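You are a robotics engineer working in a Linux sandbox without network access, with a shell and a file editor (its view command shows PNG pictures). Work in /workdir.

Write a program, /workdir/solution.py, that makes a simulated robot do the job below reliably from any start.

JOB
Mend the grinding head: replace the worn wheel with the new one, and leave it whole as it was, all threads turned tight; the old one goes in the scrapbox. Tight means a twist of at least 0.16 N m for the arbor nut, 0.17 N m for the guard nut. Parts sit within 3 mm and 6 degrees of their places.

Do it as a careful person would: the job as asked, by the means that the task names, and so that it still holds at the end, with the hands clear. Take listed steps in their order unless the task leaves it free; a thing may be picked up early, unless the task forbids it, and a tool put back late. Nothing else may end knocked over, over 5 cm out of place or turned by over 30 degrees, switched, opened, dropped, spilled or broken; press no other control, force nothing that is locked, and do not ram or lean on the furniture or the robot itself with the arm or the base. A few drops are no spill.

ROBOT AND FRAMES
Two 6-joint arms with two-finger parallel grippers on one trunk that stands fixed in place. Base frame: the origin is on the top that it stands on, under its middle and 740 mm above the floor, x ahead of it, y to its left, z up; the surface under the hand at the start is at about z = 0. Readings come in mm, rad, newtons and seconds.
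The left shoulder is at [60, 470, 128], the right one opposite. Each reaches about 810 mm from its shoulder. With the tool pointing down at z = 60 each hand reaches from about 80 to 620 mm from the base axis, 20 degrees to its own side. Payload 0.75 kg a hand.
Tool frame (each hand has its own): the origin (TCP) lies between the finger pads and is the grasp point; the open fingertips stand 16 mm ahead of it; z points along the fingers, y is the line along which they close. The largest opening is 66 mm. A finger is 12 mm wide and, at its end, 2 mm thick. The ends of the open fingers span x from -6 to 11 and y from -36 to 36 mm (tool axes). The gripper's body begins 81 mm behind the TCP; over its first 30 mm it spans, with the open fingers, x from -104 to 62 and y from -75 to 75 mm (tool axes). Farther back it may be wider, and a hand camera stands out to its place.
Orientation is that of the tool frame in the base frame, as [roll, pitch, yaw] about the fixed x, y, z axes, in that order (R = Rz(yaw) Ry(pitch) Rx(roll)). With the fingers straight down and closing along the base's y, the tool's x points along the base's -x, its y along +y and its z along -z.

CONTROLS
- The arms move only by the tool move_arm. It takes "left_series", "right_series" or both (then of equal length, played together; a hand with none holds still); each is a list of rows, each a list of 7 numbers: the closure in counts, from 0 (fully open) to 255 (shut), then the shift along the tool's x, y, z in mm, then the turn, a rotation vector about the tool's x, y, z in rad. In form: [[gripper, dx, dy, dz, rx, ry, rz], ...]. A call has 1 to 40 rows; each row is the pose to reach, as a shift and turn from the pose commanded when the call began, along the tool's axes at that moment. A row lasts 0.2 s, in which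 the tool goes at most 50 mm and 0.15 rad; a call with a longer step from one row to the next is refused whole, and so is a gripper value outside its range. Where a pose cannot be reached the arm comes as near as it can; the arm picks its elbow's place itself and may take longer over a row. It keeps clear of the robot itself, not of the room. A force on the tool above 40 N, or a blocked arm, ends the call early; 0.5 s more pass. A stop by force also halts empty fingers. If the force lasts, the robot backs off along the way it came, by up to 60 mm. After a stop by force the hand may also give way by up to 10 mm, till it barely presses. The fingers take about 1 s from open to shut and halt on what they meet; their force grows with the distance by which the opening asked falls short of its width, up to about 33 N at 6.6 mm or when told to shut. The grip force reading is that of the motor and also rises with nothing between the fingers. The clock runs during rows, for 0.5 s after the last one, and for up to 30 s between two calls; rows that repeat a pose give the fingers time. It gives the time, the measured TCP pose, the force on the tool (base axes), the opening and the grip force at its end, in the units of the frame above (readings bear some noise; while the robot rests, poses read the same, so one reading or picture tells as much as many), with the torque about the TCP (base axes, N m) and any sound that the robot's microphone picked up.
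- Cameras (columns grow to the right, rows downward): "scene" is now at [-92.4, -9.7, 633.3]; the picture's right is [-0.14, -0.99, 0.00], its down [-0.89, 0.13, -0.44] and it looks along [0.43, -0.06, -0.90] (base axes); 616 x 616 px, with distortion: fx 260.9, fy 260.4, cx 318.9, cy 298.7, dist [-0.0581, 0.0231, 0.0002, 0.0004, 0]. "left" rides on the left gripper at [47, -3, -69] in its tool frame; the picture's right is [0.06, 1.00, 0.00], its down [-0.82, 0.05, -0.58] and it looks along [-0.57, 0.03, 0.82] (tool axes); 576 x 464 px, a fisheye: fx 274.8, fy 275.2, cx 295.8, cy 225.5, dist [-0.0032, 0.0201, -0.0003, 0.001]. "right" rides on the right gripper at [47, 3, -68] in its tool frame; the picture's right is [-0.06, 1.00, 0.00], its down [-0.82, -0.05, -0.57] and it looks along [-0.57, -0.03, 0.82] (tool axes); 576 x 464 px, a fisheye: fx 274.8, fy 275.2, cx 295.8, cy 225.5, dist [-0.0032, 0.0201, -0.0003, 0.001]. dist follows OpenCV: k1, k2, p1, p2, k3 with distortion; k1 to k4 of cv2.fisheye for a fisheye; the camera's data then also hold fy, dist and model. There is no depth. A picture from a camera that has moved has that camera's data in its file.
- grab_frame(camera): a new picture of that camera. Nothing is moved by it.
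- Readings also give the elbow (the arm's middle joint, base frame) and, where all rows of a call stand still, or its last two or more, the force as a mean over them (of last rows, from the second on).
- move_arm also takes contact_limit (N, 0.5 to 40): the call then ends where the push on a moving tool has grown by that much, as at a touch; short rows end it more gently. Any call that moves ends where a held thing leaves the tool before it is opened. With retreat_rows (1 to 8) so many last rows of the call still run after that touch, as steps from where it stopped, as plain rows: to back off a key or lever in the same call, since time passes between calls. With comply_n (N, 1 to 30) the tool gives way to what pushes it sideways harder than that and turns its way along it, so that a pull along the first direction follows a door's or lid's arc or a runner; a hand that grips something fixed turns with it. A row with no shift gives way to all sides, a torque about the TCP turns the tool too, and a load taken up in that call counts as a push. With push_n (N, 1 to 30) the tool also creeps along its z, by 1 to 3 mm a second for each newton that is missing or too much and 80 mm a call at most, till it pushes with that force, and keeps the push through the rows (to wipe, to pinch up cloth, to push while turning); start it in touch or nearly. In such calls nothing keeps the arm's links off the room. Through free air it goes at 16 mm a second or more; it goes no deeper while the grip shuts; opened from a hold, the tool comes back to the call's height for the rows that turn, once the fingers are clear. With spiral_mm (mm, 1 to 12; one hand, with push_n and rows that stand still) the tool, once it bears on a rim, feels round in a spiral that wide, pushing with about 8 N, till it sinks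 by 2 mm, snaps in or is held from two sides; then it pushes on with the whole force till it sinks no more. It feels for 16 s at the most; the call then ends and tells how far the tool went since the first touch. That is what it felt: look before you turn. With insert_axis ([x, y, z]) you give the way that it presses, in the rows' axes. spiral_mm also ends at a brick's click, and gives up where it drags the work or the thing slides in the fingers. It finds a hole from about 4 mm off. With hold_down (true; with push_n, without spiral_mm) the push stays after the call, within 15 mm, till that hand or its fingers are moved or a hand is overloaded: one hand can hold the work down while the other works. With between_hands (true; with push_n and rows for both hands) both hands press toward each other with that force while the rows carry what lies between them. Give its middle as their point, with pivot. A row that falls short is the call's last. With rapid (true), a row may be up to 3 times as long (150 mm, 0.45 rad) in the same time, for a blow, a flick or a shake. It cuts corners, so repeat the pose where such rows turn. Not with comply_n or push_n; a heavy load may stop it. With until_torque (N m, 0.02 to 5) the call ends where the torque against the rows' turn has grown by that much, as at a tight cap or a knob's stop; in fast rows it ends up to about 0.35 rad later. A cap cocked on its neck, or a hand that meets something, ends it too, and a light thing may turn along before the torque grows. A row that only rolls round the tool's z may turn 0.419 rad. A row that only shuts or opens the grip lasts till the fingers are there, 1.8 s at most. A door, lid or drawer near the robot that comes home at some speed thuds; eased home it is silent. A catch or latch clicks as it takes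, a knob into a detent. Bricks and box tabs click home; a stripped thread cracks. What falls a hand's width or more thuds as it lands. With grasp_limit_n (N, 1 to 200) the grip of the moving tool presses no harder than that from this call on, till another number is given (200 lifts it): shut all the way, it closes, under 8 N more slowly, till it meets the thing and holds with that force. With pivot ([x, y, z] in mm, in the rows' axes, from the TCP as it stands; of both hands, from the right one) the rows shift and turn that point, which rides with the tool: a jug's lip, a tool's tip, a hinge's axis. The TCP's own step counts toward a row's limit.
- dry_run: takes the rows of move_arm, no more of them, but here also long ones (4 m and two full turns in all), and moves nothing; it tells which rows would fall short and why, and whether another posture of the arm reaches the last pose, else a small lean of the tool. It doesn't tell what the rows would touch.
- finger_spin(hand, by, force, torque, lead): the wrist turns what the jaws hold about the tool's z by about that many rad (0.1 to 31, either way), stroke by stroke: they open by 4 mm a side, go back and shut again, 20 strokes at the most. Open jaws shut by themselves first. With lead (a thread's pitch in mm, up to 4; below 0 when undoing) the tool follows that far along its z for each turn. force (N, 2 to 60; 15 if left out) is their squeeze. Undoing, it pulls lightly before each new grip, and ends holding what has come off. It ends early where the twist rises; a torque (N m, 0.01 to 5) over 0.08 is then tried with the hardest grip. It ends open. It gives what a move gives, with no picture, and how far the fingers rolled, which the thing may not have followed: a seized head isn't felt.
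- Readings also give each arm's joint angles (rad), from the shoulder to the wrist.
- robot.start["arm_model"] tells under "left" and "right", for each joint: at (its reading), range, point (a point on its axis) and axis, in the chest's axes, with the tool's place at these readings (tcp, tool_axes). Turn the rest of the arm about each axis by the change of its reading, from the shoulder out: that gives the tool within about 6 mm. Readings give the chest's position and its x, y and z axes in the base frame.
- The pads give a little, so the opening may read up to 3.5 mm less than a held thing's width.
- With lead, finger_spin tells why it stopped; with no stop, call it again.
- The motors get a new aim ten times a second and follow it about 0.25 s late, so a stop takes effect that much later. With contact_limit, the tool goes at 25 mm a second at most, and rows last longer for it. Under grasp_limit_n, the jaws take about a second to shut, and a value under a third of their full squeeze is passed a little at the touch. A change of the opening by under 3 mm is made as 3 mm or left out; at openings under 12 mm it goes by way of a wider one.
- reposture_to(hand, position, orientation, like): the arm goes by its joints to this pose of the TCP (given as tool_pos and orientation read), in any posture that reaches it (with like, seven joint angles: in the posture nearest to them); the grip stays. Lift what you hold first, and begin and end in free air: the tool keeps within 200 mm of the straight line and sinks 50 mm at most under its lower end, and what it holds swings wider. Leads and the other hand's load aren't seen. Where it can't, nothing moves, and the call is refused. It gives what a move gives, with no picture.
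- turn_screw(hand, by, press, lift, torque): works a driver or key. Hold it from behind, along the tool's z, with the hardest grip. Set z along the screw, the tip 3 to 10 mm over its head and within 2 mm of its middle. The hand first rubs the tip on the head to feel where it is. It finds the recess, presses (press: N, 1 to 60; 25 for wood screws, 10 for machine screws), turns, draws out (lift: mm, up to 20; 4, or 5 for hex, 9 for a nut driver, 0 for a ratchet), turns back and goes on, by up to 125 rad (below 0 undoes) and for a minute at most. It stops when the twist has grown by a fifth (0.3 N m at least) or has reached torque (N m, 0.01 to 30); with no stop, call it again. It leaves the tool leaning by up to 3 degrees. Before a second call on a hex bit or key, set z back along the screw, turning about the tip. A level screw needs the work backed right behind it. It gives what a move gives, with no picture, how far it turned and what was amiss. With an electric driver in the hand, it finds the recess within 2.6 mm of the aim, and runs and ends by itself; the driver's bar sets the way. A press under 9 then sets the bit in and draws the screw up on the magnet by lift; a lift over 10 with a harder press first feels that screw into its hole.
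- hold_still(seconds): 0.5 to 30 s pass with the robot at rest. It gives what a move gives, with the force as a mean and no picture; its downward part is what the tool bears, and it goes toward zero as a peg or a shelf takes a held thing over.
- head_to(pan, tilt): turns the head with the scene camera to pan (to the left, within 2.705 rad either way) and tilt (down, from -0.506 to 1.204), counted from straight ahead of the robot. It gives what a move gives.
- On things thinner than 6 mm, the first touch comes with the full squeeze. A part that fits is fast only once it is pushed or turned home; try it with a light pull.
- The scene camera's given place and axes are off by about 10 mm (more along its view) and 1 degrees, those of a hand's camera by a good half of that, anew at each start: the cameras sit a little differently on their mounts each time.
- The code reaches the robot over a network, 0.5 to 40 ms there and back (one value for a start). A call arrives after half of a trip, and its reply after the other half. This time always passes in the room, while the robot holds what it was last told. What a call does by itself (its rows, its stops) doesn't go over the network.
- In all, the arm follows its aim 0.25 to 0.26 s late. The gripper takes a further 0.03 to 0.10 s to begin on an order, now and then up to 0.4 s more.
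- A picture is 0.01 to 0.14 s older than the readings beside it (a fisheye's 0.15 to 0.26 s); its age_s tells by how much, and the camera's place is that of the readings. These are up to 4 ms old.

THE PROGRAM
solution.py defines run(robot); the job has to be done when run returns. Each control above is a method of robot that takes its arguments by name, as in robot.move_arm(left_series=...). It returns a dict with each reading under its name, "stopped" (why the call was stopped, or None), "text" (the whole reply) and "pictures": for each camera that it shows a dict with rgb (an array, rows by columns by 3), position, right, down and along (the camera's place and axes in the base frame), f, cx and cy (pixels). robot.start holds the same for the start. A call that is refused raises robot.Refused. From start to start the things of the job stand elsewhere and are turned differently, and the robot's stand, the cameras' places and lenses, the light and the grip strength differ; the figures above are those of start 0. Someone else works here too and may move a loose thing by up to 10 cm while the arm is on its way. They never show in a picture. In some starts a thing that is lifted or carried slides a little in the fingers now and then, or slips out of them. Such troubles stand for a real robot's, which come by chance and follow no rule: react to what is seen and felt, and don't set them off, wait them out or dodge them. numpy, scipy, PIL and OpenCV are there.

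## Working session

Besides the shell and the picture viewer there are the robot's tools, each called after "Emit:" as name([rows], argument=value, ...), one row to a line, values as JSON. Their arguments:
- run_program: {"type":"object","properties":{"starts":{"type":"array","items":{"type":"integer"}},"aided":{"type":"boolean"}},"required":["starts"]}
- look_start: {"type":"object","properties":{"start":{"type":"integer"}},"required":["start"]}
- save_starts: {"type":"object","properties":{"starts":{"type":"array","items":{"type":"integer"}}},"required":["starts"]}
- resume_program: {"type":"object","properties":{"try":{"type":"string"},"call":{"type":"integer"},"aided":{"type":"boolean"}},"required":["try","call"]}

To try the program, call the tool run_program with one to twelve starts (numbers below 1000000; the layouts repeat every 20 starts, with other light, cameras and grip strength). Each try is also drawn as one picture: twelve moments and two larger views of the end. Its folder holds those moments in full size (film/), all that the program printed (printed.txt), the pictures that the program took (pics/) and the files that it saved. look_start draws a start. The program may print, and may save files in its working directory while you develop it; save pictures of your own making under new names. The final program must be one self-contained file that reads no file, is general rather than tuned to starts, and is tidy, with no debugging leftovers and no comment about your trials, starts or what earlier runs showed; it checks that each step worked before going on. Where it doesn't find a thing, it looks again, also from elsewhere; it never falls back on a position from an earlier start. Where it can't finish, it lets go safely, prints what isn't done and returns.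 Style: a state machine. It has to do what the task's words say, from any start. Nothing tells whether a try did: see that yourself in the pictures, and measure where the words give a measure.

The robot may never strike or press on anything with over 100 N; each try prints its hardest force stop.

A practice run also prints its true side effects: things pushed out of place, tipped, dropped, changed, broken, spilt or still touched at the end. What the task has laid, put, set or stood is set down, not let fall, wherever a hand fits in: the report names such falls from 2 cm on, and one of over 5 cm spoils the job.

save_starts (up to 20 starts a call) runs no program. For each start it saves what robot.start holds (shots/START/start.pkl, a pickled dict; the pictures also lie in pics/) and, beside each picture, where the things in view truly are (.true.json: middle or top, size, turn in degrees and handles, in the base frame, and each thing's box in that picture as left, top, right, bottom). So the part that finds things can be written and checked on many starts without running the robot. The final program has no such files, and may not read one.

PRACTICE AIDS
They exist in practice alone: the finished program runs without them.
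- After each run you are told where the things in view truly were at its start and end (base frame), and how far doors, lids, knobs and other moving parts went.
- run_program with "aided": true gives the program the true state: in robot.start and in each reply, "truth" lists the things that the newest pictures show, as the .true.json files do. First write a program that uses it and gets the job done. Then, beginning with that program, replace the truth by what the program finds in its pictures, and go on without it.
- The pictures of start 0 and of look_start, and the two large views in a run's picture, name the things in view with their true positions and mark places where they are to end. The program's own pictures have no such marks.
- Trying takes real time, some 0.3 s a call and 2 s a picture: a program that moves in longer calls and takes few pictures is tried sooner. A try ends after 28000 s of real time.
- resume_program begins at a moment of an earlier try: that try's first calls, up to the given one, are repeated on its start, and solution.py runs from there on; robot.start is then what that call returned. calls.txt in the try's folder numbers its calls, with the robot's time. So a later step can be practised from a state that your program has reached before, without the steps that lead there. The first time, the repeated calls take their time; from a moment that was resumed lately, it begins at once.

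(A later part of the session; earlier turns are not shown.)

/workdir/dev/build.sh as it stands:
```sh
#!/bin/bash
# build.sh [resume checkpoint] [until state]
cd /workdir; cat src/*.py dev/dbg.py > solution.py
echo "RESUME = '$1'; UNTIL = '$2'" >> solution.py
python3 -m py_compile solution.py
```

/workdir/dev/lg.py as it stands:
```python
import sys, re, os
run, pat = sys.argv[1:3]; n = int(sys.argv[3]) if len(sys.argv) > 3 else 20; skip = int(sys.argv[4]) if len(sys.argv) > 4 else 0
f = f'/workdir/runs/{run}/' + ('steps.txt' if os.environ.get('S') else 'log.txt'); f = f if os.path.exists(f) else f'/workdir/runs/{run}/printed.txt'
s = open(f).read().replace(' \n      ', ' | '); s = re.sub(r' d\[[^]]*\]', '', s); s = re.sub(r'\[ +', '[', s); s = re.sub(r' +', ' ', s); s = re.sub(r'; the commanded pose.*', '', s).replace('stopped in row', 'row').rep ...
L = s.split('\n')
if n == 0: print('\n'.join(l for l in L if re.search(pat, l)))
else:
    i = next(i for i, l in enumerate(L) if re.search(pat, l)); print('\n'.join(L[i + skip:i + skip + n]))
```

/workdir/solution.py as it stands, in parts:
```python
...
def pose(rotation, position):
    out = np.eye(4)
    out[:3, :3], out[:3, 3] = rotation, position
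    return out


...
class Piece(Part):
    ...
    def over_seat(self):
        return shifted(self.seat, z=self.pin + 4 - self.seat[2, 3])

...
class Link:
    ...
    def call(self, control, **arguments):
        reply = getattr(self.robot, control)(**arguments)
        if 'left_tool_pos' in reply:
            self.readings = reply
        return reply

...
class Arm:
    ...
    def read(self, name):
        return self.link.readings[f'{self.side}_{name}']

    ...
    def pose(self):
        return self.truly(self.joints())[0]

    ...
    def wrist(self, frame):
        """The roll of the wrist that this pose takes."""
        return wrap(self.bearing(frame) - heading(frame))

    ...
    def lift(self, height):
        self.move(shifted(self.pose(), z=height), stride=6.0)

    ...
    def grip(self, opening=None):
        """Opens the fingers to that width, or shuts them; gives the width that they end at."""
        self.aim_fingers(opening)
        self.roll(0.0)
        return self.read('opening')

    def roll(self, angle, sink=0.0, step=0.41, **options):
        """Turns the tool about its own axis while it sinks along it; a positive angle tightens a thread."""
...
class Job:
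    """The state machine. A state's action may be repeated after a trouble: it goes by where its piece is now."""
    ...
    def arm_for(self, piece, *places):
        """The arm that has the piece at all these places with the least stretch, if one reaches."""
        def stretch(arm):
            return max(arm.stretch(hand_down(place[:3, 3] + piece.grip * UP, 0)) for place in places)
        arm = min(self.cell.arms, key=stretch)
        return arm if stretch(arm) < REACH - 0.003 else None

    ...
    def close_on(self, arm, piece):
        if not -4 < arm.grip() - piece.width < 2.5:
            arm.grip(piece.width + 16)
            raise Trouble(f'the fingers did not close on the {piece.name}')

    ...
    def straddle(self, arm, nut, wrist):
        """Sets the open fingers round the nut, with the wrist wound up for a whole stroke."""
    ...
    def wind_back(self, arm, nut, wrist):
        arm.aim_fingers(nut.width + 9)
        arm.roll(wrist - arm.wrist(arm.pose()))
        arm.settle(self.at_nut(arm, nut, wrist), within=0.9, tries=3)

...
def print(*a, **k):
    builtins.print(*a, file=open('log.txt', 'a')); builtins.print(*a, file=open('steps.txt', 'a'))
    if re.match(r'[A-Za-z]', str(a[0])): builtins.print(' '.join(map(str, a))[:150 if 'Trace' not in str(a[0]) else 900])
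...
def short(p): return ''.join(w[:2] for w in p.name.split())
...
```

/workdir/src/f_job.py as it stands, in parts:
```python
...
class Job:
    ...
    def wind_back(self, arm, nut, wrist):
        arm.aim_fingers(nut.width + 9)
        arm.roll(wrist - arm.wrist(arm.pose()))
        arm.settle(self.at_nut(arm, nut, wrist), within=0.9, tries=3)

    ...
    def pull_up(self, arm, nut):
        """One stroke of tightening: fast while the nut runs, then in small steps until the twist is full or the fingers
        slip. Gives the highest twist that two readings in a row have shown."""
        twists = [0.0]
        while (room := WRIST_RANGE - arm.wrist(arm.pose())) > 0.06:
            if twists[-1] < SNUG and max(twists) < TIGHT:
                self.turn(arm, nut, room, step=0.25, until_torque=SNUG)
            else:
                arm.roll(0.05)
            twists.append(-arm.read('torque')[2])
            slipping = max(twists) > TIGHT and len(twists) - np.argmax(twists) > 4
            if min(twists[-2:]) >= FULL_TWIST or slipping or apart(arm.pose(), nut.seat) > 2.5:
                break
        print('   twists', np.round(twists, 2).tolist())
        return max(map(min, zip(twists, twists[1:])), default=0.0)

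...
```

```bash
cd /workdir; S=1 python3 dev/lg.py 014_start9 ' c492 ' 32 | cut -c1-200; grep -n "^49[5-9]\|^50[0-1]" runs/014_start9/calls.txt | cut -c1-250
```

```text
 c492 t821.4 25r [255.0, 0.0, 0.0, 1.31, 0.0, 0.0, 5.5] {'until_torque': 0.11} -> L[-0.5 0.5 94.6] w2.74 tilt0.2 F[3.1, -4.2, 1.7] M0.06 o28.9 g33.3 
 twists [0.0, -0.06]
 c493 t825.3 16r [104.0, 0.0, 0.0, 0.0, 0.0, 0.0, -5.49] -> L[-1.4 1.4 94.2] w-2.74 tilt0.4 F[-0.2, 1.5, -1.6] M-0.04 o38.9 g0.1 
 c494 t826.2 2r [104.0, 3.99, -2.92, -3.28, 0.0, 0.02, -0.02] -> L[-0.6 -0.3 96.1] w-2.76 tilt0.1 F[-1.0, 2.9, -1.8] M-0.02 o38.9 g0.2 
 c495 t827.5 3r [255.0, 0.0, 0.0, 0.0, 0.0, 0.0, 0.0] -> L[0 -0.7 96.1] w-2.76 tilt0.2 F[-1.0, 1.0, 0.8] M-0.01 o28.4 g32.9 
 c496 t833.7 25r [255.0, 0.0, 0.0, 1.31, 0.0, 0.0, 5.51] {'until_torque': 0.11} -> L[1.1 -0.1 94.8] w2.42 tilt0.0 F[0.4, 1.9, 0.3] M-0.26 o28.3 g33.3 
 STOPPED 496 row 25 (left hand): the torque grew by the amount asked
 c497 t834.8 3r [255.0, 0.0, 0.0, 0.0, 0.0, 0.0, 0.05] -> L[1.2 -0.1 94.8] w2.42 tilt0.0 F[-0.6, 1.0, 0.6] M0.25 o28.2 g33.5 
 c498 t835.9 3r [255.0, 0.0, 0.0, 0.0, 0.0, 0.0, 0.05] -> L[1. 0 94.8] w2.48 tilt0.0 F[-0.9, -0.6, -0.4] M0.28 o28.2 g33.0 
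 c499 t837.0 3r [255.0, 0.0, 0.0, 0.0, 0.0, 0.0, 0.05] -> L[1.1 -0.1 94.9] w2.52 tilt0.0 F[-0.6, -0.7, 0.2] M0.3 o28.2 g32.8 
 c500 t838.2 3r [255.0, 0.0, 0.0, 0.0, 0.0, 0.0, 0.05] -> L[1.2 -0.1 94.8] w2.57 tilt0.0 F[-0.8, -0.9, 0.5] M0.31 o28.2 g33.1 
 twists [0.0, 0.26, -0.25, -0.28, -0.3, -0.31]
 c501 t841.9 15r [104.0, 0.0, 0.0, 0.0, 0.0, 0.0, -5.32] -> L[1.3 -0.2 94.8] w-2.72 tilt0.0 F[0.2, -1.1, -0.3] M0.01 o39.2 g0.0 
 c502 t842.8 2r [104.0, 0.98, 1.41, -14.22, 0.01, 0.03, -0.03] -> L[0.6 -0.3 98.] w-2.75 tilt0.3 F[1.0, -2.7, -0.7] M-0.02 o39.2 g0.1 
 c503 t843.7 2r [104.0, -0.38, 0.24, 12.69, -0.01, -0.02, 0.01] -> L[0.7 -0.7 98.1] w-2.75 tilt0.5 F[-0.2, 0.3, 0.0] M0.04 o39.2 g0.0 
 c504 t844.6 2r [104.0, -1.53, 1.11, 2.58, -0.0, -0.01, 0.0] -> L[-0.5 -0.7 97.4] w-2.75 tilt0.3 F[0.8, -1.2, 1.5] M0.0 o39.2 g0.1 
 c505 t845.9 3r [255.0, 0.0, 0.0, 0.0, 0.0, 0.0, 0.0] -> L[-0.2 -0.1 97.1] w-2.75 tilt0.4 F[2.3, -1.8, 3.6] M-0.06 o28.3 g33.2 
 c506 t847.0 24r [255.0, 0.0, 0.0, 1.31, 0.0, 0.0, 5.5] {'until_torque': 0.11} -> L[0 0.1 97.1] w-2.71 tilt0.3 F[-0.1, 1.2, -1.0] M-0.29 o28.3 g33.2 
 STOPPED 506 row 3 (left hand): the torque grew by the amount asked
 c507 t848.1 3r [255.0, 0.0, 0.0, 0.0, 0.0, 0.0, 0.05] -> L[0 0 97.1] w-2.71 tilt0.3 F[-0.2, 0.2, -1.2] M0.3 o28.2 g33.5 
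 c508 t849.2 3r [255.0, 0.0, 0.0, 0.0, 0.0, 0.0, 0.05] -> L[-0.1 0 97.] w-2.66 tilt0.2 F[-0.7, 0.6, -0.6] M0.37 o28.2 g32.1 
 c509 t850.3 3r [255.0, 0.0, 0.0, 0.0, 0.0, 0.0, 0.05] -> L[-0.1 -0.3 97.] w-2.62 tilt0.3 F[-0.3, -1.7, 0.9] M0.5 o28.3 g32.9 
 c510 t851.4 3r [255.0, 0.0, 0.0, 0.0, 0.0, 0.0, 0.05] -> L[0 -0.7 97.2] w-2.57 tilt0.4 F[-0.5, -1.3, -3.3] M0.54 o28.5 g33.5 
 twists [0.0, 0.29, -0.3, -0.37, -0.5, -0.54]
 c511 t852.8 3r [104.0, 0.0, 0.0, 0.0, 0.0, 0.0, -0.18] -> L[0.5 -0.8 96.9] w-2.71 tilt0.5 F[-0.5, -1.4, 0.0] M0.02 o39.5 g0.1 
 c512 t853.7 2r [104.0, 3.13, -2.13, -3.41, 0.0, 0.01, -0.05] -> L[0.7 -1.4 98.9] w-2.75 tilt0.5 F[-2.0, 2.6, -0.3] M-0.07 o39.5 g0.0 
 c513 t854.6 2r [104.0, -2.53, 1.2, 5.57, -0.01, -0.01, 0.0] -> L[0.3 -2.1 98.8] w-2.75 tilt0.7 F[0.6, -0.8, 1.6] M0.01 o39.5 g0.1 
 c514 t855.5 2r [104.0, -2.37, 1.85, 3.28, -0.0, -0.02, -0.0] -> L[0.3 -1.4 98.] w-2.75 tilt0.6 F[0.3, -1.2, 1.3] M0.05 o39.5 g0.1 
 c515 t856.8 3r [255.0, 0.0, 0.0, 0.0, 0.0, 0.0, 0.0] -> L[-0.1 -1.1 98.] w-2.75 tilt0.5 F[1.4, -3.5, 4.1] M0.03 o28.3 g33.2 
 c516 t857.9 25r [255.0, 0.0, 0.0, 1.31, 0.0, 0.0, 5.5] {'until_torque': 0.11} -> L[0 -1. 97.9] w-2.71 tilt0.4 F[0.2, 1.3, -1.1] M-0.32 o28.4 g31.9 
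 STOPPED 516 row 3 (left hand): the torque grew by the amount asked
 c517 t859.0 3r [255.0, 0.0, 0.0, 0.0, 0.0, 0.0, 0.05] -> L[0 -1. 97.9] w-2.71 tilt0.4 F[-0.5, 0.3, -1.0] M0.31 o28.2 g33.1 
495:495 827.5 s move_arm
496:496 833.7 s move_arm
497:497 834.8 s move_arm
498:498 835.9 s move_arm
499:499 837.0 s move_arm
500:500 838.2 s move_arm
501:501 841.9 s move_arm
```

```bash
cd /workdir; sed -i "s/twists.append(-arm.read('torque')\[2\])/twists.append(abs(arm.read('torque')[2]))/; s/within=0.9, tries=3/within=1.3, tries=3/" src/f_job.py; bash dev/build.sh 014; python3 dev/lg.py 014_start9 '== guard off' 22 | cut -c1-250
```

```text
== guard off c143 t291.3 real324 cpu39
 look16 c147 L[1.7 -2.4 160.9] yaw-0 tilt0.3 F[1.1, -1.0, 2.1] o65.7 anch0.75/159 | gu 157/178 [0. -0.1 106.2 -0.1 -0.3 -0.1] te[-0.3 0.1 -1.3] tilt0 
 look17 c151 L[2.9 -0.5 135.6] yaw-0 tilt0.0 F[0.9, 0.0, 2.5] o41.7 anch0.78/163 | gu 158/179 [0.1 0 105.8 -0.1 -0.6 -0.1] te[-0.4 0 -1.] tilt0 
 look18 c159 L[1.5 0.5 153.2] yaw-0 tilt0.2 F[0.4, 0.7, -4.8] o25.0 anch0.81/174 | gu 136/139 [2. 0 24.1 -0.3 0.5 -0.2] te[-0.6 0.3 -1.3] tilt1 
 look19 c161 L[1.6 0.4 155.1] yaw-0 tilt0.3 F[0.2, 1.5, -3.6] o25.0 anch0.80/176 | gu 134/139 [2. 0 24.1 -0.4 0.5 -0.2] te[-0.6 0.4 -0.1] tilt1 
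 look20 c163 L[90.5 252.1 171.4] yaw-0 tilt1.1 F[0.1, 0.1, 0.3] o25.0 anch0.45/63 | bo 42/46 [49.4 250.7 -0.2 0 0 -0.2] te[0.6 -0.7 0.2] tilt0 | gu 131/137 [1.9 0 24.2 -0.4 0.7 -0.2] te[-0.1 -0.6 -2.3] tilt1 
 lower over 1.5 165.2:-0 160.5:-0 155.0:-0 149.3:-0 145.2:1 138.7:0 133.3:-0 128.4:-0 123.0:-1 117.3:0 111.0:-0 106.4:-0 103.4:-0 101.5:2 99.5:3 99.6:14 99.5:9 L[90.3 250.8 99.5] yaw-0 tilt1.1 F[-1.7, -0.1, 8.8] o25.0
 look21 c184 L[89.6 250.9 127.2] yaw-1 tilt1.0 F[0.1, -0.7, -1.9] o33.0 anch0.45/41 | gu 175/195 [88. 250.4 74.2 0 0. -0.4] te[-0.1 -0.4 -0.3] tilt0 
== arbor nut off c184 t346.7 real378 cpu42
 look22 c188 L[-1.7 -0.3 125.6] yaw138 tilt0.4 F[0.3, -0.8, 1.5] o46.0 anch0.51/368 | arnu 77/79 [-0.4 -0.1 73.8 -0.4 -0.8 -0.] te[0.4 0 1.4] tilt0 
 look23 c191 L[0.3 -0.6 97.7] yaw138 tilt0.2 F[-0.6, -0.6, 1.9] o46.0 anch0.50/332 | arnu 68/88 [0. -0.4 74.9 -0.3 -0.9 0.] te[0. 0.3 0.3] tilt0 
 look24 c229 L[0.6 -0.9 113.2] yaw93 tilt0.4 F[0.1, 0.5, -3.0] o28.9 anch0.72/271 | arnu 52/65 [-0.3 0 20.1 0.1 -0.9 0.] te[0.5 -0.4 1.2] tilt0 
 look25 c231 L[97.2 -42.7 57.6] yaw11 tilt1.0 F[0.7, -1.6, 1.2] o28.9 anch0.52/56 | arnu 59/67 [-0.3 0.1 20.2 0 -0.8 -0.] te[-0.3 -0.3 0.9] tilt1 
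 lower over -1.6 49.6:1 41.6:1 33.7:2 26.9:1 22.1:1 18.8:7 18.7:8 L[97.2 -41.9 18.7] yaw11 tilt1.0 F[0.2, 0.3, 7.8] o28.9
 look26 c241 L[95.7 -40.7 38.5] yaw11 tilt1.0 F[-0.5, 0.2, -1.8] o38.0 anch0.52/63 | arnu 68/85 [95.9 -41.8 -0.1 0 0. 11.1] te[1. -0.3 -0.6] tilt0 
== flange off c241 t460.8 real490 cpu45
 look27 c244 L[1.9 -1.3 113.] yaw-50 tilt0.2 F[-2.1, 2.3, -0.1] o65.9 anch0.77/398 | fl 77/93 [0.1 0 65.4 0.3 -0.2 0.] te[-0.1 0 -0.4] tilt0 
 look28 c246 L[2. -2.7 90.7] yaw-50 tilt0.2 F[0.9, -0.5, 1.2] o51.9 anch0.76/328 | fl 80/96 [0.1 0 65.4 0.1 -0.3 -0.] te[-0.1 0 -0.4] tilt0 
 look29 c250 L[1.3 -0.2 106.8] yaw-50 tilt0.3 F[0.6, 0.3, -3.9] o34.4 anch0.77/275 | fl 62/85 [2.5 0 15.5 0 -0.2 -0.] te[-0.6 0.2 -0.2] tilt0 
 look30 c252 L[1.2 0 110.1] yaw-50 tilt0.3 F[-0.3, 1.1, -2.3] o34.4 anch0.78/279 | fl 66/83 [2.5 0 15.5 0 -0.1 0.] te[-0.5 0 -0.6] tilt0 
 look31 c254 L[114.3 18.7 45.8] yaw31 tilt0.1 F[0.8, -1.0, 0.9] o34.4 anch0.34/51 | fl 71/86 [2.4 0 15.8 0.1 -0.4 -0.] te[-0.2 -0.5 -1.] tilt0 
 lower over 0.9 39.6:1 33.3:2 26.9:1 21.5:2 17.6:0 16.7:9 16.7:10 L[114.5 20.6 16.7] yaw31 tilt0.5 F[-0.1, 1.4, 9.6] o34.4
```

Emit:
resume_program(try="014_start9", call=429, aided=true)

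```text
start 9: the program ran to its end; ended at 1211 s after 274 calls; force stops 0; side effects: none; picture: runs/015_start9/film.png
truly, at the start (base frame, mm): wheel guard middle [255.0, 65.0, 90.0], turned -90.0 degrees; new wheel middle [304.0, -85.0, 10.0], turned 15.0 degrees; guard nut middle [255.0, 139.0, 118.0], turned -90.0 degrees; guard nut middle [255.0, -9.0, 118.0], turned -90.0 degrees; worn wheel middle [255.0, 65.0, 55.0], turned -90.0 degrees; scrapbox top [136.0, -180.0, 4.0], turned -73.0 degrees; guard rest middle [341.0, 315.0, 42.0], turned -90.0 degrees; guard board middle [305.0, 315.0, 9.0], turned -90.0 degrees; scrapbox middle [136.0, -180.0, 18.0], turned -73.0 degrees; wheel change leaflet middle [567.0, -24.0, 133.0], turned -98.0 degrees
truly, at the end (base frame, mm): wheel guard middle [256.0, 65.0, 90.0], turned -90.0 degrees; new wheel middle [255.0, 65.0, 55.0], turned 45.0 degrees; outer flange middle [255.0, 65.0, 70.0], turned -92.0 degrees; guard nut middle [255.0, 139.0, 119.0], turned -162.0 degrees; guard nut middle [255.0, -9.0, 119.0], turned -100.0 degrees; worn wheel middle [136.0, -178.0, 14.0], turned 159.0 degrees; scrapbox top [136.0, -180.0, 4.0], turned -73.0 degrees; guard rest middle [341.0, 315.0, 42.0], turned -90.0 degrees; guard board middle [305.0, 315.0, 9.0], turned -90.0 degrees; scrapbox middle [136.0, -180.0, 18.0], turned -73.0 degrees
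The new wheel is on, the nuts are tight and the worn wheel is in the scrapbox.
END c703 real1138
```

```bash
cd /workdir; python3 dev/lg.py 015_start9 '== arbor nut on' 90 | grep -v STOPPED | sed 's/ F\[[^]]*\]//; s/anch[^ ]* //' | cut -c1-200 | awk '!/twists \[0.0, 0.0[0-9]?\]/'
```

```text
== arbor nut on c429 t707.4 real596 cpu1
 look65 c432 L[97.7 -42.2 55.7] yaw11 tilt0.3 o66.0 | arnu 66/85 [96.3 -41.8 -0.2 0 0. 11.1] te[0.6 -0.2 -0.5] tilt0 
 look66 c434 L[97.2 -39.8 20.4] yaw11 tilt0.8 o46.0 | arnu 53/86 [96. -41.3 -0.3 0 0 11.1] te[0.9 -0.7 -0.5] tilt0 
 look67 c438 L[97.8 -40.4 51.6] yaw11 tilt0.1 o28.9 | arnu 55/62 [1.8 0 18.1 -0.3 0.4 -0.] te[-0.2 -0.2 0.8] tilt0 
 look68 c440 L[97.4 -39.7 55.2] yaw11 tilt0.0 o28.9 | arnu 55/62 [1.9 0 18.1 -0.3 0.4 -0.] te[0.2 0.1 0.1] tilt0 
 look69 c442 L[2.6 0 117.4] yaw0 tilt1.3 o28.9 | arnu 52/62 [1.9 0 18. -0.3 0.4 -0.] te[0. 0.3 -0.1] tilt1 
 look70 c446 L[1.5 0.4 111.2] yaw0 tilt0.4 o28.9 | arnu 53/62 [1.9 0 17.9 -0.3 0.4 -0.] te[0.2 -0.4 -0.] tilt0 
 lower over 0.3 108.8:-1 107.4:1 105.0:-2 103.5:1 102.6:6 102.6:10 L[1.7 0.3 102.6] yaw-0 tilt0.4 o28.9
 look71 c455 L[1.3 -0.2 127.8] yaw-0 tilt0.9 o38.0 | arnu 80/84 [0. 0.2 83.9 0 -0.1 0.] te[-0.1 -0.2 0.3] tilt0 
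 look72 c458 L[0.7 -1.3 127.8] yaw93 tilt0.6 o45.9 | arnu 72/84 [0. 0.1 83.9 0.2 0.3 0.] te[-0.2 -0.1 0.4] tilt0 
 look73 c461 L[-0.2 0.6 103.6] yaw93 tilt0.3 o45.9 | arnu 76/88 [0 0 83.6 -0.1 0 0.] te[-0.1 0 0.7] tilt0 
 twists [0.0, 0.21, 0.32, 0.34]
 twists [0.0, 0.22, 0.41, 0.5]
 look74 c503 L[0.3 -1.9 129.8] yaw88 tilt1.3 o39.5 | arnu 69/80 [-0.1 0.1 75.3 0.1 -0.2 0.] te[0. 0 -0.1] tilt0 
== guard on c503 t845.0 real742 cpu5
 look75 c506 L[90.8 249.3 175.9] yaw-1 tilt1.2 o66.0 | gu 177/202 [88. 251.7 74.3 0 0.1 -0.4] te[-0.1 -1.7 -0.4] tilt0 
 look76 c511 L[90.1 251.1 104.9] yaw-0 tilt0.1 o41.0 | gu 156/181 [87.8 250.3 74.2 0 0 -0.4] te[0 -0.3 -0.4] tilt0 
 look77 c515 L[88.1 250.8 162.6] yaw-0 tilt0.6 o23.9 | gu 121/135 [1.9 0 21.7 0.1 1. -0.1] te[0.2 0 -1.1] tilt2 
 look78 c517 L[88.2 250.8 165.6] yaw-0 tilt0.6 o23.9 | gu 122/135 [1.8 0 21.7 0.1 1. -0.1] te[0.1 -0.1 -1.1] tilt2 
 look79 c519 L[1.4 -0.6 154.9] yaw-0 tilt1.1 o23.9 | gu 123/128 [2. -0.1 21.6 0.1 1.3 -0.1] te[0.2 -0.5 -0.4] tilt0 
 look80 c522 L[1.5 0.3 152.2] yaw0 tilt1.4 o23.9 | gu 124/130 [2. -0.1 21.6 0.1 1.3 -0.1] te[-0.2 -0.3 -0.7] tilt0 
 lower over 0.9 145.3:-3 140.7:0 135.8:-0 132.3:-1 130.0:-0 128.0:-0 127.6:4 127.6:4 L[2.1 0 127.6] yaw-0 tilt1.3 o23.9
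 look81 c533 L[1.8 0.5 161.] yaw0 tilt1.4 o33.9 | gu 185/198 [0.5 0 106.1 0 0.1 -0.] te[0.4 0 -1.2] tilt0 
== right guard nut on c533 t883.3 real784 cpu7
 look82 c537 R[-17.7 -176.8 54.8] yaw1 tilt0.3 o64.1 | rigunu 67/67 [-20.8 -178.2 0 0 0 -179.] te[-0.2 0.2 0.8] tilt0 
 look83 c542 R[-17.8 -176.7 27.5] yaw1 tilt0.5 o40.1 | rigunu 75/75 [-20.6 -178.4 0 0 0 -179.] te[-0.4 0.4 0.8] tilt0 
 look84 c548 R[-18.2 -178.9 50.3] yaw1 tilt0.2 o22.8 | rigunu 44/45 [2.8 -0.1 16.9 0.1 0.6 0.] te[-0.1 0.1 0.4] tilt0 
 look85 c550 R[-18.3 -179. 53.6] yaw1 tilt0.2 o22.8 | rigunu 45/45 [2.8 -0.1 16.9 0.1 0.6 0.] te[0 0.2 0.2] tilt0 
 look86 c552 R[3.5 -72.3 155.6] yaw10 tilt1.1 o22.8 | rigunu 41/42 [2.8 -0.1 17. 0.2 0.6 -0.] te[0.1 -0.2 -0.7] tilt1 
 look87 c557 R[2.7 -73.5 146.1] yaw10 tilt0.6 o22.8 | rigunu 42/43 [2.8 -0.1 17. 0.2 0.6 -0.] te[0.9 0 0.8] tilt0 
 lower over -0.3 144.7:1 142.3:0 139.2:1 136.8:1 135.9:1 132.9:6 132.9:3 R[2.5 -73.6 132.9] yaw10 tilt0.6 o22.8
 look88 c568 R[2.4 -73.6 155.2] yaw10 tilt0.4 o32.8 | rigunu 73/74 [-0.2 -73.8 115.7 0 -0.1 -0.] te[0.2 -0.2 1.1] tilt0 
 look89 c571 R[0.2 -72.7 158.4] yaw-136 tilt0.5 o40.8 | rigunu 56/73 [-0.2 -73.8 116. 0.1 -0.5 -0.] te[0.3 -0.2 0.9] tilt0 
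 look90 c574 R[0.1 -74.4 137.6] yaw-136 tilt0.2 o40.8 | rigunu 53/74 [-0.3 -73.7 115.8 0.5 -1.6 0.] te[0.6 -0.2 1.] tilt0 
 twists [0.0, 0.03, 0.18, 0.17, 0.27, 0.32, 0.37]
 twists [0.0, 0.35, 0.14, 0.26, 0.32, 0.39]
 look91 c622 R[0 -74.5 166.] yaw-149 tilt1.4 o33.3 | rigunu 40/55 [-0.5 -73.9 109.6 0.2 -1. -0.] te[0.6 -0.1 1.2] tilt0 
== left guard nut on c622 t1040.7 real960 cpu11
 look92 c627 L[-99.3 101.5 55.3] yaw161 tilt0.2 o65.9 | legunu 44/67 [-98.8 103.5 -0.1 0 0 71.3] te[-0.2 -0.5 1.] tilt0 
 look93 c630 L[-101.1 104.5 25.] yaw161 tilt0.0 o40.9 | legunu 39/73 [-98.8 103.4 0 0 0 -0.] te[-0.2 -0.4 0.9] tilt0 
 look94 c634 L[-102.3 106.5 52.] yaw161 tilt0.5 o22.6 | legunu 36/45 [3. 0.1 17. 0.2 0.4 -0.] te[-0.4 -0.5 0.8] tilt0 
 look95 c636 L[-3.1 73.7 150.2] yaw-170 tilt0.5 o22.6 | legunu 27/43 [2.8 0 17.1 0.1 0.5 -0.] te[0.4 -0.1 -0.3] tilt0 
 look96 c638 L[-2.2 74.5 146.5] yaw-170 tilt0.6 o22.6 | legunu 29/44 [2.8 0 17.1 0.1 0.5 -0.] te[0.6 0 -0.5] tilt1 
 lower over 0.2 142.2:2 137.7:0 136.2:1 133.7:-0 133.6:11 133.6:8 L[-3.1 73.6 133.6] yaw-170 tilt0.4 o22.6
 look97 c650 L[-3.3 73.9 155.6] yaw-170 tilt0.3 o32.5 | legunu 45/66 [-0.4 74.3 116.3 0.1 -0.4 -0.] te[0.4 -0.3 -0.4] tilt0 
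 look98 c654 L[-0.2 72.8 155.] yaw98 tilt0.1 o40.5 | legunu 67/72 [-0.4 74.1 116. -0.4 -0.5 -0.] te[0.5 -0.2 -0.2] tilt0 
 look99 c656 L[-0.6 73.8 135.8] yaw98 tilt0.1 o40.5 | legunu 70/72 [-0.5 74. 116.1 -0.8 -0.9 -0.] te[0.6 -0.2 -0.2] tilt0 
 twists [0.0, 0.07, 0.12, 0.15, 0.21, 0.29, 0.33, 0.32]
 twists [0.0, 0.3, 0.2, 0.21, 0.31, 0.36]
 look100 c701 L[-0.1 72.6 163.4] yaw86 tilt1.5 o33.4 | legunu 54/55 [-0.4 74.2 110. -0.3 -0.3 -0.] te[0.4 -0.2 0.9] tilt0 
== hands clear c701 t1204.8 real1134 cpu17
The new wheel is on, the nuts are tight and the worn wheel is in the scrapbox.
END c703 real1138
```

View /workdir/runs/015_start9/film.png

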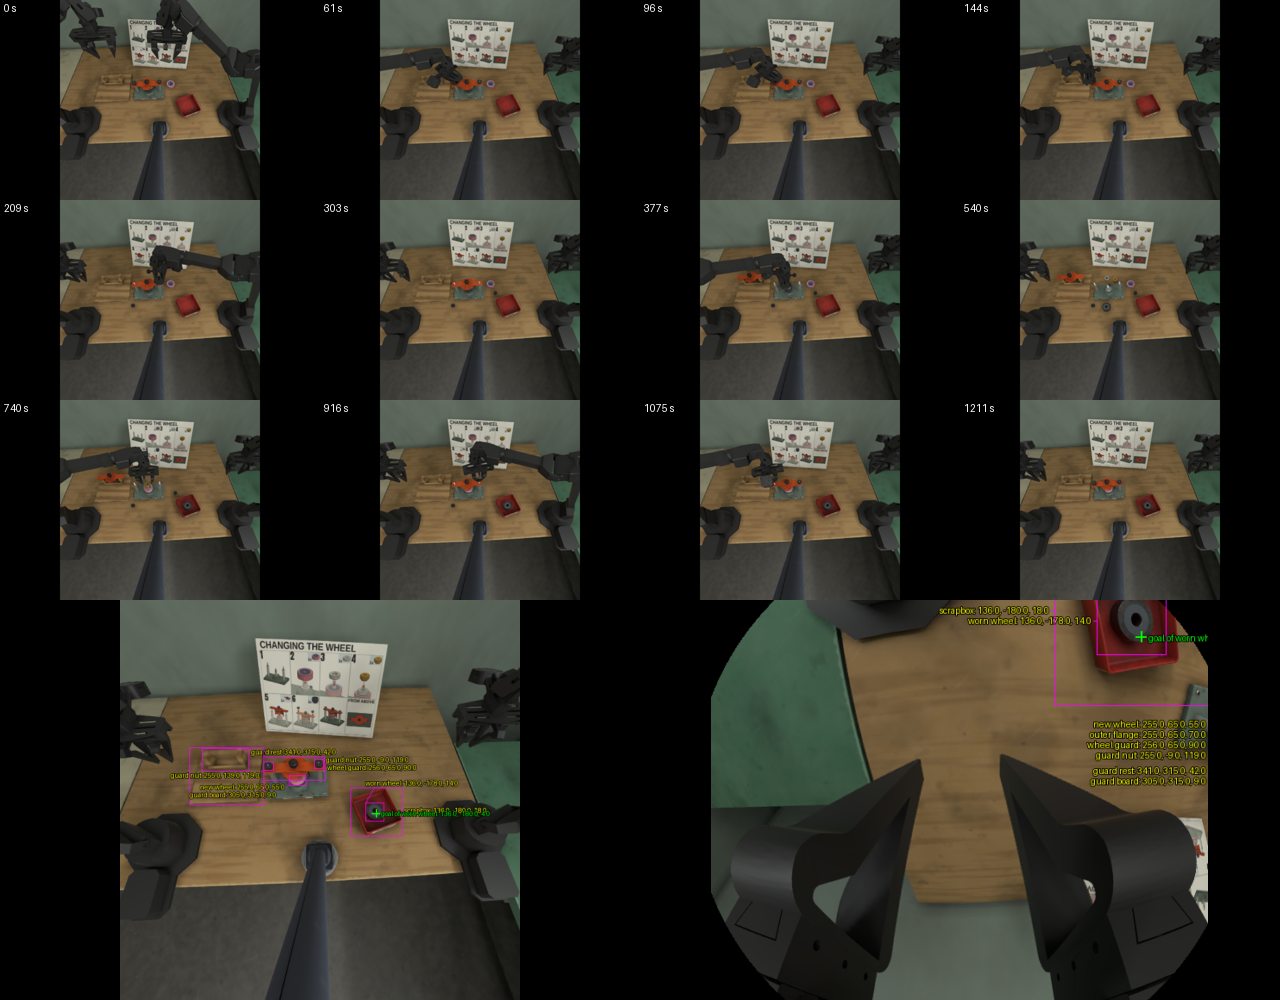

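```bash
cd /workdir; cat > dev/x7.py <<'E'

def probe(self):
    cell = self.cell
    for nut in (cell.left_nut, cell.right_nut):
        arm = self.arm_for(nut, nut.over_seat())
        self.straddle(arm, nut, 0.5); self.close_on(arm, nut); out = []
        for k in range(16):
            arm.roll(-0.025 if k < 8 else -0.08); out.append(f"{arm.wrist(arm.pose()):.2f}:{arm.read('torque')[2]}")
        print('loosen', nut.name, *out); print('loosen', *out[8:])
        self.wind_back(arm, nut, -1.0); self.close_on(arm, nut); out = []
        for k in range(26):
            arm.roll(0.08); out.append(f"{arm.wrist(arm.pose()):.2f}:{arm.read('torque')[2]}")
        print('tighten', *out[:13]); print('tighten', *out[13:])
        arm.grip(nut.width + 9); arm.lift(nut.top + 8)
Job.clear_hands = probe
E
bash dev/build.sh 015; cat dev/x7.py >> solution.py
```

```text
(no output)
```

Emit:
resume_program(try="015_start9", call=701, aided=true)

```text
start 9: the program ran to its end; ended at 1349 s after 115 calls; force stops 0; side effects: none; picture: runs/016_start9/film.png
truly, at the start (base frame, mm): wheel guard middle [255.0, 65.0, 90.0], turned -90.0 degrees; new wheel middle [304.0, -85.0, 10.0], turned 15.0 degrees; guard nut middle [255.0, 139.0, 118.0], turned -90.0 degrees; guard nut middle [255.0, -9.0, 118.0], turned -90.0 degrees; worn wheel middle [255.0, 65.0, 55.0], turned -90.0 degrees; scrapbox top [136.0, -180.0, 4.0], turned -73.0 degrees; guard rest middle [341.0, 315.0, 42.0], turned -90.0 degrees; guard board middle [305.0, 315.0, 9.0], turned -90.0 degrees; scrapbox middle [136.0, -180.0, 18.0], turned -73.0 degrees; wheel change leaflet middle [567.0, -24.0, 133.0], turned -98.0 degrees
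truly, at the end (base frame, mm): wheel guard middle [256.0, 65.0, 90.0], turned -90.0 degrees; new wheel middle [255.0, 65.0, 55.0], turned 45.0 degrees; guard nut middle [255.0, 139.0, 118.0], turned -166.0 degrees; guard nut middle [255.0, -9.0, 119.0], turned -114.0 degrees; worn wheel middle [136.0, -178.0, 14.0], turned 159.0 degrees; scrapbox top [136.0, -180.0, 4.0], turned -73.0 degrees; guard rest middle [341.0, 315.0, 42.0], turned -90.0 degrees; guard board middle [305.0, 315.0, 9.0], turned -90.0 degrees; scrapbox middle [136.0, -180.0, 18.0], turned -73.0 degrees; wheel change leaflet middle [567.0, -24.0, 133.0], turned -98.0 degrees
loosen left guard nut 0.49:-0.17 0.47:-0.24 0.45:-0.29 0.43:-0.34 0.40:-0.34 0.38:-0.34 0.35:-0.28 0.32:-0.24 0.24:-0.22 0.16:-0.13 0.07:-0.1 -0.01:-0
loosen 0.24:-0.22 0.16:-0.13 0.07:-0.1 -0.01:-0.06 -0.09:-0.04 -0.18:-0.04 -0.25:-0.03 -0.33:-0.05
tighten -0.94:0.02 -0.86:0.01 -0.78:0.0 -0.70:0.02 -0.62:0.1 -0.55:0.12 -0.47:0.13 -0.39:0.15 -0.30:0.06 -0.24:0.18 -0.16:0.26 -0.09:0.34 -0.01:0.38
tighten 0.07:0.46 0.15:0.4 0.24:0.22 0.32:0.29 0.40:0.32 0.48:0.37 0.57:0.15 0.64:0.29 0.74:0.16 0.81:0.17 0.89:0.26 0.97:0.36 1.05:0.31
loosen right guard nut 0.49:-0.11 0.46:-0.08 0.44:-0.08 0.41:-0.03 0.39:-0.08 0.36:-0.04 0.34:-0.05 0.31:-0.06 0.23:-0.04 0.15:-0.04 0.07:-0.03 -0.01:
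loosen 0.23:-0.04 0.15:-0.04 0.07:-0.03 -0.01:-0.04 -0.09:-0.03 -0.17:-0.05 -0.25:-0.08 -0.32:0.0
tighten -0.93:0.03 -0.85:0.02 -0.77:0.02 -0.69:0.03 -0.61:0.04 -0.53:0.03 -0.45:0.0 -0.37:0.06 -0.30:0.06 -0.22:0.12 -0.14:0.15 -0.06:0.15 0.02:0.07
tighten 0.10:0.25 0.17:0.28 0.24:0.34 0.32:0.41 0.41:0.38 0.49:0.31 0.57:0.2 0.66:0.14 0.74:0.19 0.81:0.32 0.88:0.37 0.96:0.36 1.05:0.29
The new wheel is on, the nuts are tight and the worn wheel is in the scrapbox.
END c816 real657
```

```bash
cd /workdir; S=1 python3 dev/lg.py 015_start9 ' c605 ' 22 | grep -v STOPPED | sed 's/, 0.0//g' | cut -c1-150; S=1 python3 dev/lg.py 016_start9 'w0.5.*o2[0-9]' 0 | head -3 | cut -c1-150;  S=1 python3 dev/lg.py 016_start9 ' c76[0-9] ' 0 | sed 's/, 0.0//g' | cut -c1-150; sed -i 's/for nut in (cell.left_nut, cell.right_nut)/for nut in (cell.right_nut, cell.left_nut)/' dev/x7.py; sed -i "s/print('loosen', nut.name, \*out); print('loosen', \*out\[8:\])/print('loosen', nut.name, *out[:8]); print('loosen', *out[8:])/" dev/x7.py;  bash dev/build.sh 015; cat dev/x7.py >> solution.py
```

```text
 c605 t1019.7 4r [255.07, 0.42] {'until_torque': 0.11} -> R[-0.5 -73.4 131.5] w2.49 tilt0.7 F[1.0, 2.5, 2.2] M-0.18 o22.2 g32.8 
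 c606 t1020.8 3r [255.05] -> R[-0.5 -73.3 131.6] w2.51 tilt0.7 F[-1.9, -1.5, 0.2] M0.17 o22.2 g33.2 
 c607 t1021.9 3r [255.05] -> R[-0.7 -73.3 131.5] w2.55 tilt0.7 F[1.4, 2.5, 2.3] M0.27 o22.2 g32.7 
 c608 t1023.0 3r [255.05] -> R[-0.7 -73.2 131.5] w2.61 tilt0.7 F[1.2, 2.1, 2.6] M0.32 o22.2 g33.0 
 c609 t1024.2 3r [255.05] -> R[-0.7 -73.1 131.6] w2.65 tilt0.7 F[1.0, 1.5, 0.3] M0.37 o22.3 g32.8 
 twists [0.03, 0.18, 0.17, 0.27, 0.32, 0.37]
 c610 t1028.1 16r [126.0, -5.4] -> R[-0.7 -73.7 131.3] w-2.72 tilt0.5 F[1.6, 2.2, 0.3] M-0.03 o33.3 g0.0 
 c611 t1029.0 2r [126.0, 2.47, 0.43, -4.761, -0.03] -> R[0.2 -73.4 135.4] w-2.75 tilt0.5 F[-1.9, -4.2, -2.3] M0.0 o33.3 g0.0 
 c612 t1029.9 2r [126.0, -1.61, 0.36, 6.47, -0.01] -> R[0.7 -72.5 135.3] w-2.75 tilt0.7 F[-0.8, -0.7, 1.2] M-0.01 o33.3 g0.1 
 c613 t1030.8 2r [126.0, -1.84, -0.68, 4.73, -0.01, -0.01] -> R[0.1 -74.1 133.4] w-2.75 tilt0.3 F[0.3, 2.3, 1.7] M0.0 o33.3 g0.1 
 c614 t1032.1 3r [255.0] -> R[-0.6 -73.4 133.1] w-2.75 tilt0.4 F[0.3, 2.3, 7.4] M-0.03 o22.7 g33.0 
 c615 t1033.2 25r [255.0, 0.88, 5.5] {'until_torque': 0.11} -> R[0.1 -73. 132.8] w-2.68 tilt0.6 F[2.7, 5.4, 1.4] M-0.35 o22.4 g32.6 
 c616 t1034.3 3r [255.05] -> R[0. -72.9 132.8] w-2.67 tilt0.5 F[0.0, -1.1, -2.4] M0.14 o22.3 g33.1 
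 c617 t1035.4 3r [255.05] -> R[0.1 -73. 132.8] w-2.63 tilt0.6 F[1.2, 3.4, 4.5] M0.26 o22.2 g32.7 
 c618 t1036.6 3r [255.05] -> R[0.1 -72.9 132.8] w-2.59 tilt0.6 F[2.6, 3.1, 3.6] M0.32 o22.3 g32.4 
 c619 t1037.7 3r [255.05] -> R[0.1 -73. 132.8] w-2.55 tilt0.6 F[1.3, 1.4, 0.9] M0.39 o22.3 g33.2 
 twists [0.0, 0.35, 0.14, 0.26, 0.32, 0.39]
 c620 t1039.0 3r [126.0] -> R[0.1 -73.8 132.8] w-2.51 tilt0.4 F[-0.6, -2.1, -0.8] M-0.03 o33.3 g0.1 
 c621 t1040.7 6r [126.0, -0.32, 1.58, -50.7234] -> R[-0.4 -74.2 166.6] w-2.51 tilt1.4 F[-0.1, -0.5, -2.5] M0.0 o33.3 g0.1 
 look91 c622 R[0 -74.5 166.] yaw-149 tilt1.4 F[-0.1, -0.5, -2.5] o33.3 anch0.72/260 | rigunu 40/55 [-0.5 -73.9 109.6 0.2 -1. -0.] te[0.6 -0.1 1.2] til
 c709 t1218.5 3r [255.0, 0.0, 0.0, 0.0, 0.0, 0.0, 0.0] -> L[-0.5 74.3 129.5] w0.50 tilt0.1 F[0.4, 1.3, 5.0] M0.1 o22.3 g32.9 
 c747 t1262.4 3r [255.0, 0.0, 0.0, 0.0, 0.0, 0.0, 0.08] -> L[-0.3 78.8 128.3] w0.57 tilt1.0 F[-2.2, 7.1, 8.2] M0.15 o22.2 g33.1 
 c769 t1295.2 3r [255.0, 0.0, 0.0, 0.0, 0.0, 0.0, 0.0] -> R[-1.1 -74.1 130.9] w0.51 tilt0.1 F[2.8, 5.9, -0.5] M-0.01 o22.3 g33.3 
 c760 t1286.3 2r [99.0, 3.46, 0.8, 2.12, -0.01, -0.01] -> R[-0.1 -74.5 154.1] w0.50 tilt0.2 F[3.6, 7.2, 1.8] M-0.04 o40.3 g0.1 
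 c761 t1288.0 6r [99.0, -0.79, 0.42, 42.6614, -0.0] -> R[-0.1 -74.6 134.] w0.50 tilt0.2 F[0.3, 2.1, 2.0] M0.0 o40.3 g0.0 
 look104 c762 R[-0.5 -74.4 133.7] yaw38 tilt0.2 F[0.3, 2.1, 2.0] o40.3 anch0.87/209 | rigunu 62/63 [-0.3 -73.8 109.8 -0.4 0.2 -0.] te[0.3 -0.2 1.1] ti
 c763 t1289.1 2r [99.0, -0.21, -0.06, 4.4511] -> R[-0.3 -74.5 129.3] w0.50 tilt0.2 F[1.0, 1.2, 2.2] M0.0 o40.3 g0.1 
 c764 t1290.0 2r [99.0, -0.79, 0.26, -1.6, -0.0] -> R[-0.9 -75.3 126.3] w0.50 tilt0.7 F[-2.9, -5.6, -0.4] M0.03 o40.3 g0.1 
 c765 t1290.9 2r [99.0, -0.09, 0.38, -22.91, -0.02, -0.05] -> R[-0.1 -75.9 127.2] w0.50 tilt0.7 F[0.2, -1.1, -2.7] M-0.04 o40.3 g0.0 
 c766 t1291.8 2r [99.0, -1.6, 1.51, -3.33, -0.01, -0.01, -0.01] -> R[-0.1 -73.4 130.1] w0.50 tilt0.2 F[-0.3, -1.1, -2.3] M-0.01 o40.3 g0.0 
 c767 t1292.7 2r [99.0, 2.06, -1.27, 2.1911] -> R[1.3 -73. 131.9] w0.50 tilt0.5 F[2.7, 7.2, 0.4] M-0.04 o40.3 g0.0 
 c768 t1293.7 2r [99.0, 1.98, 0.26, 6.4612] -> R[-0.6 -74.3 130.7] w0.51 tilt0.1 F[1.0, 1.9, -0.8] M0.04 o40.3 g0.0 
 c769 t1295.2 3r [255.0] -> R[-1.1 -74.1 130.9] w0.51 tilt0.1 F[2.8, 5.9, -0.5] M-0.01 o22.3 g33.3 
```

Emit:
resume_program(try="015_start9", call=701, aided=true)

```text
start 9: the program ran to its end; ended at 1350 s after 114 calls; force stops 0; side effects: none; picture: runs/017_start9/film.png
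truly, at the start (base frame, mm): wheel guard middle [255.0, 65.0, 90.0], turned -90.0 degrees; new wheel middle [304.0, -85.0, 10.0], turned 15.0 degrees; guard nut middle [255.0, 139.0, 118.0], turned -90.0 degrees; guard nut middle [255.0, -9.0, 118.0], turned -90.0 degrees; worn wheel middle [255.0, 65.0, 55.0], turned -90.0 degrees; scrapbox top [136.0, -180.0, 4.0], turned -73.0 degrees; guard rest middle [341.0, 315.0, 42.0], turned -90.0 degrees; guard board middle [305.0, 315.0, 9.0], turned -90.0 degrees; scrapbox middle [136.0, -180.0, 18.0], turned -73.0 degrees; wheel change leaflet middle [567.0, -24.0, 133.0], turned -98.0 degrees
truly, at the end (base frame, mm): wheel guard middle [256.0, 65.0, 90.0], turned -90.0 degrees; new wheel middle [255.0, 65.0, 55.0], turned 45.0 degrees; outer flange middle [255.0, 65.0, 70.0], turned -92.0 degrees; guard nut middle [255.0, 139.0, 118.0], turned -165.0 degrees; guard nut middle [255.0, -9.0, 118.0], turned -114.0 degrees; worn wheel middle [136.0, -178.0, 14.0], turned 159.0 degrees; scrapbox top [136.0, -180.0, 4.0], turned -73.0 degrees; guard rest middle [341.0, 315.0, 42.0], turned -90.0 degrees; guard board middle [305.0, 315.0, 9.0], turned -90.0 degrees; scrapbox middle [136.0, -180.0, 18.0], turned -73.0 degrees; wheel change leaflet middle [567.0, -24.0, 133.0], turned -98.0 degrees
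loosen right guard nut 0.49:-0.12 0.46:-0.11 0.44:-0.1 0.42:-0.09 0.39:-0.09 0.36:-0.08 0.34:-0.06 0.31:-0.06
loosen 0.24:-0.02 0.15:-0.03 0.07:-0.02 -0.01:-0.06 -0.09:-0.04 -0.17:-0.05 -0.25:-0.02 -0.33:-0.06
tighten -0.93:0.02 -0.85:0.03 -0.77:0.06 -0.69:0.04 -0.62:0.06 -0.53:0.01 -0.45:0.0 -0.38:0.08 -0.30:0.1 -0.23:0.16 -0.15:0.25 -0.06:0.2 0.01:0.13
tighten 0.09:0.22 0.17:0.35 0.25:0.38 0.32:0.39 0.41:0.3 0.49:0.25 0.57:0.23 0.66:0.18 0.73:0.21 0.80:0.33 0.88:0.44 0.96:0.34 1.04:0.29
loosen left guard nut 0.50:-0.2 0.47:-0.24 0.45:-0.31 0.43:-0.31 0.41:-0.33 0.38:-0.34 0.36:-0.35 0.33:-0.27
loosen 0.24:-0.18 0.15:-0.11 0.07:-0.11 -0.02:-0.05 -0.10:-0.04 -0.17:-0.02 -0.25:-0.05 -0.34:-0.04
tighten -0.94:0.03 -0.86:0.05 -0.78:0.02 -0.70:0.06 -0.62:0.05 -0.54:0.1 -0.46:0.15 -0.39:0.17 -0.30:0.1 -0.23:0.21 -0.15:0.28 -0.08:0.34 -0.00:0.41
tighten 0.07:0.36 0.15:0.48 0.23:0.41 0.32:0.25 0.42:0.11 0.49:0.16 0.57:0.27 0.64:0.41 0.72:0.37 0.81:0.15 0.89:0.23 0.97:0.27 1.04:0.34
The new wheel is on, the nuts are tight and the worn wheel is in the scrapbox.
END c815 real200
```

```bash
cd /workdir; cat > dev/x7.py <<'E'

def probe(self, nut):
    arm = self.arm_for(nut, nut.over_seat())
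    self.straddle(arm, nut, 0.5); self.close_on(arm, nut); out = []; w0 = arm.wrist(arm.pose())
    for k in range(11):
        arm.roll(-0.03 if k < 5 else -0.07); out.append(f"{w0 - arm.wrist(arm.pose()):.2f}:{-arm.read('torque')[2]}")
    print('loosen', short(nut), *out)
    arm.grip(nut.width + 9); arm.lift(nut.top + 8)
_tighten = Job.tighten
def tighten(self, arm, nut):
    _tighten(self, arm, nut); c = self.cell
    if nut is c.left_nut:
        probe(self, c.right_nut); _tighten(self, self.arm_for(c.right_nut, c.right_nut.over_seat()), c.right_nut)
        probe(self, nut); _tighten(self, arm, nut); probe(self, c.right_nut)
    else:
        c.link.call('hold_still', seconds=30); probe(self, nut); _tighten(self, arm, nut)
Job.tighten = tighten
E
bash dev/build.sh 014; cat dev/x7.py >> solution.py
```

```text
(no output)
```

Emit:
resume_program(try="014_start9", call=429, aided=true)

```text
start 9: the program ran to its end; ended at 1680 s after 584 calls; force stops 0; side effects: none; picture: runs/018_start9/film.png
truly, at the start (base frame, mm): wheel guard middle [255.0, 65.0, 90.0], turned -90.0 degrees; new wheel middle [304.0, -85.0, 10.0], turned 15.0 degrees; guard nut middle [255.0, 139.0, 118.0], turned -90.0 degrees; guard nut middle [255.0, -9.0, 118.0], turned -90.0 degrees; worn wheel middle [255.0, 65.0, 55.0], turned -90.0 degrees; scrapbox top [136.0, -180.0, 4.0], turned -73.0 degrees; guard rest middle [341.0, 315.0, 42.0], turned -90.0 degrees; guard board middle [305.0, 315.0, 9.0], turned -90.0 degrees; scrapbox middle [136.0, -180.0, 18.0], turned -73.0 degrees; wheel change leaflet middle [567.0, -24.0, 133.0], turned -98.0 degrees
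truly, at the end (base frame, mm): wheel guard middle [256.0, 65.0, 90.0], turned -90.0 degrees; new wheel middle [255.0, 65.0, 55.0], turned 45.0 degrees; outer flange middle [255.0, 65.0, 70.0], turned -92.0 degrees; guard nut middle [255.0, 139.0, 118.0], turned -163.0 degrees; guard nut middle [255.0, -9.0, 119.0], turned -39.0 degrees; worn wheel middle [136.0, -178.0, 14.0], turned 159.0 degrees; scrapbox top [136.0, -180.0, 4.0], turned -73.0 degrees; guard rest middle [341.0, 315.0, 42.0], turned -90.0 degrees; guard board middle [305.0, 315.0, 9.0], turned -90.0 degrees; scrapbox middle [136.0, -180.0, 18.0], turned -73.0 degrees
loosen arnu 0.01:0.2 0.05:0.18 0.09:0.1 0.11:0.15 0.13:0.22 0.19:0.31 0.26:0.31 0.34:0.29 0.41:0.2 0.49:0.19 0.56:0.11
loosen rigunu 0.01:0.31 0.04:0.28 0.08:0.23 0.11:0.2 0.14:0.1 0.22:0.05 0.29:0.07 0.36:0.01 0.43:0.05 0.50:0.06 0.57:0.01
loosen rigunu 0.02:0.12 0.05:0.09 0.08:0.06 0.11:0.09 0.15:0.08 0.22:0.04 0.29:0.01 0.36:-0.03 0.43:0.03 0.50:0.04 0.57:0.07
loosen legunu 0.01:0.23 0.04:0.32 0.06:0.32 0.09:0.37 0.12:0.36 0.19:0.29 0.27:0.19 0.35:0.14 0.43:0.06 0.49:0.05 0.57:0.05
loosen rigunu 0.01:0.21 0.05:0.15 0.08:0.18 0.10:0.12 0.14:0.11 0.20:0.21 0.26:0.31 0.33:0.28 0.41:0.27 0.48:0.16 0.55:0.11
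The new wheel is on, the nuts are tight and the worn wheel is in the scrapbox.
END c1013 real1000
```

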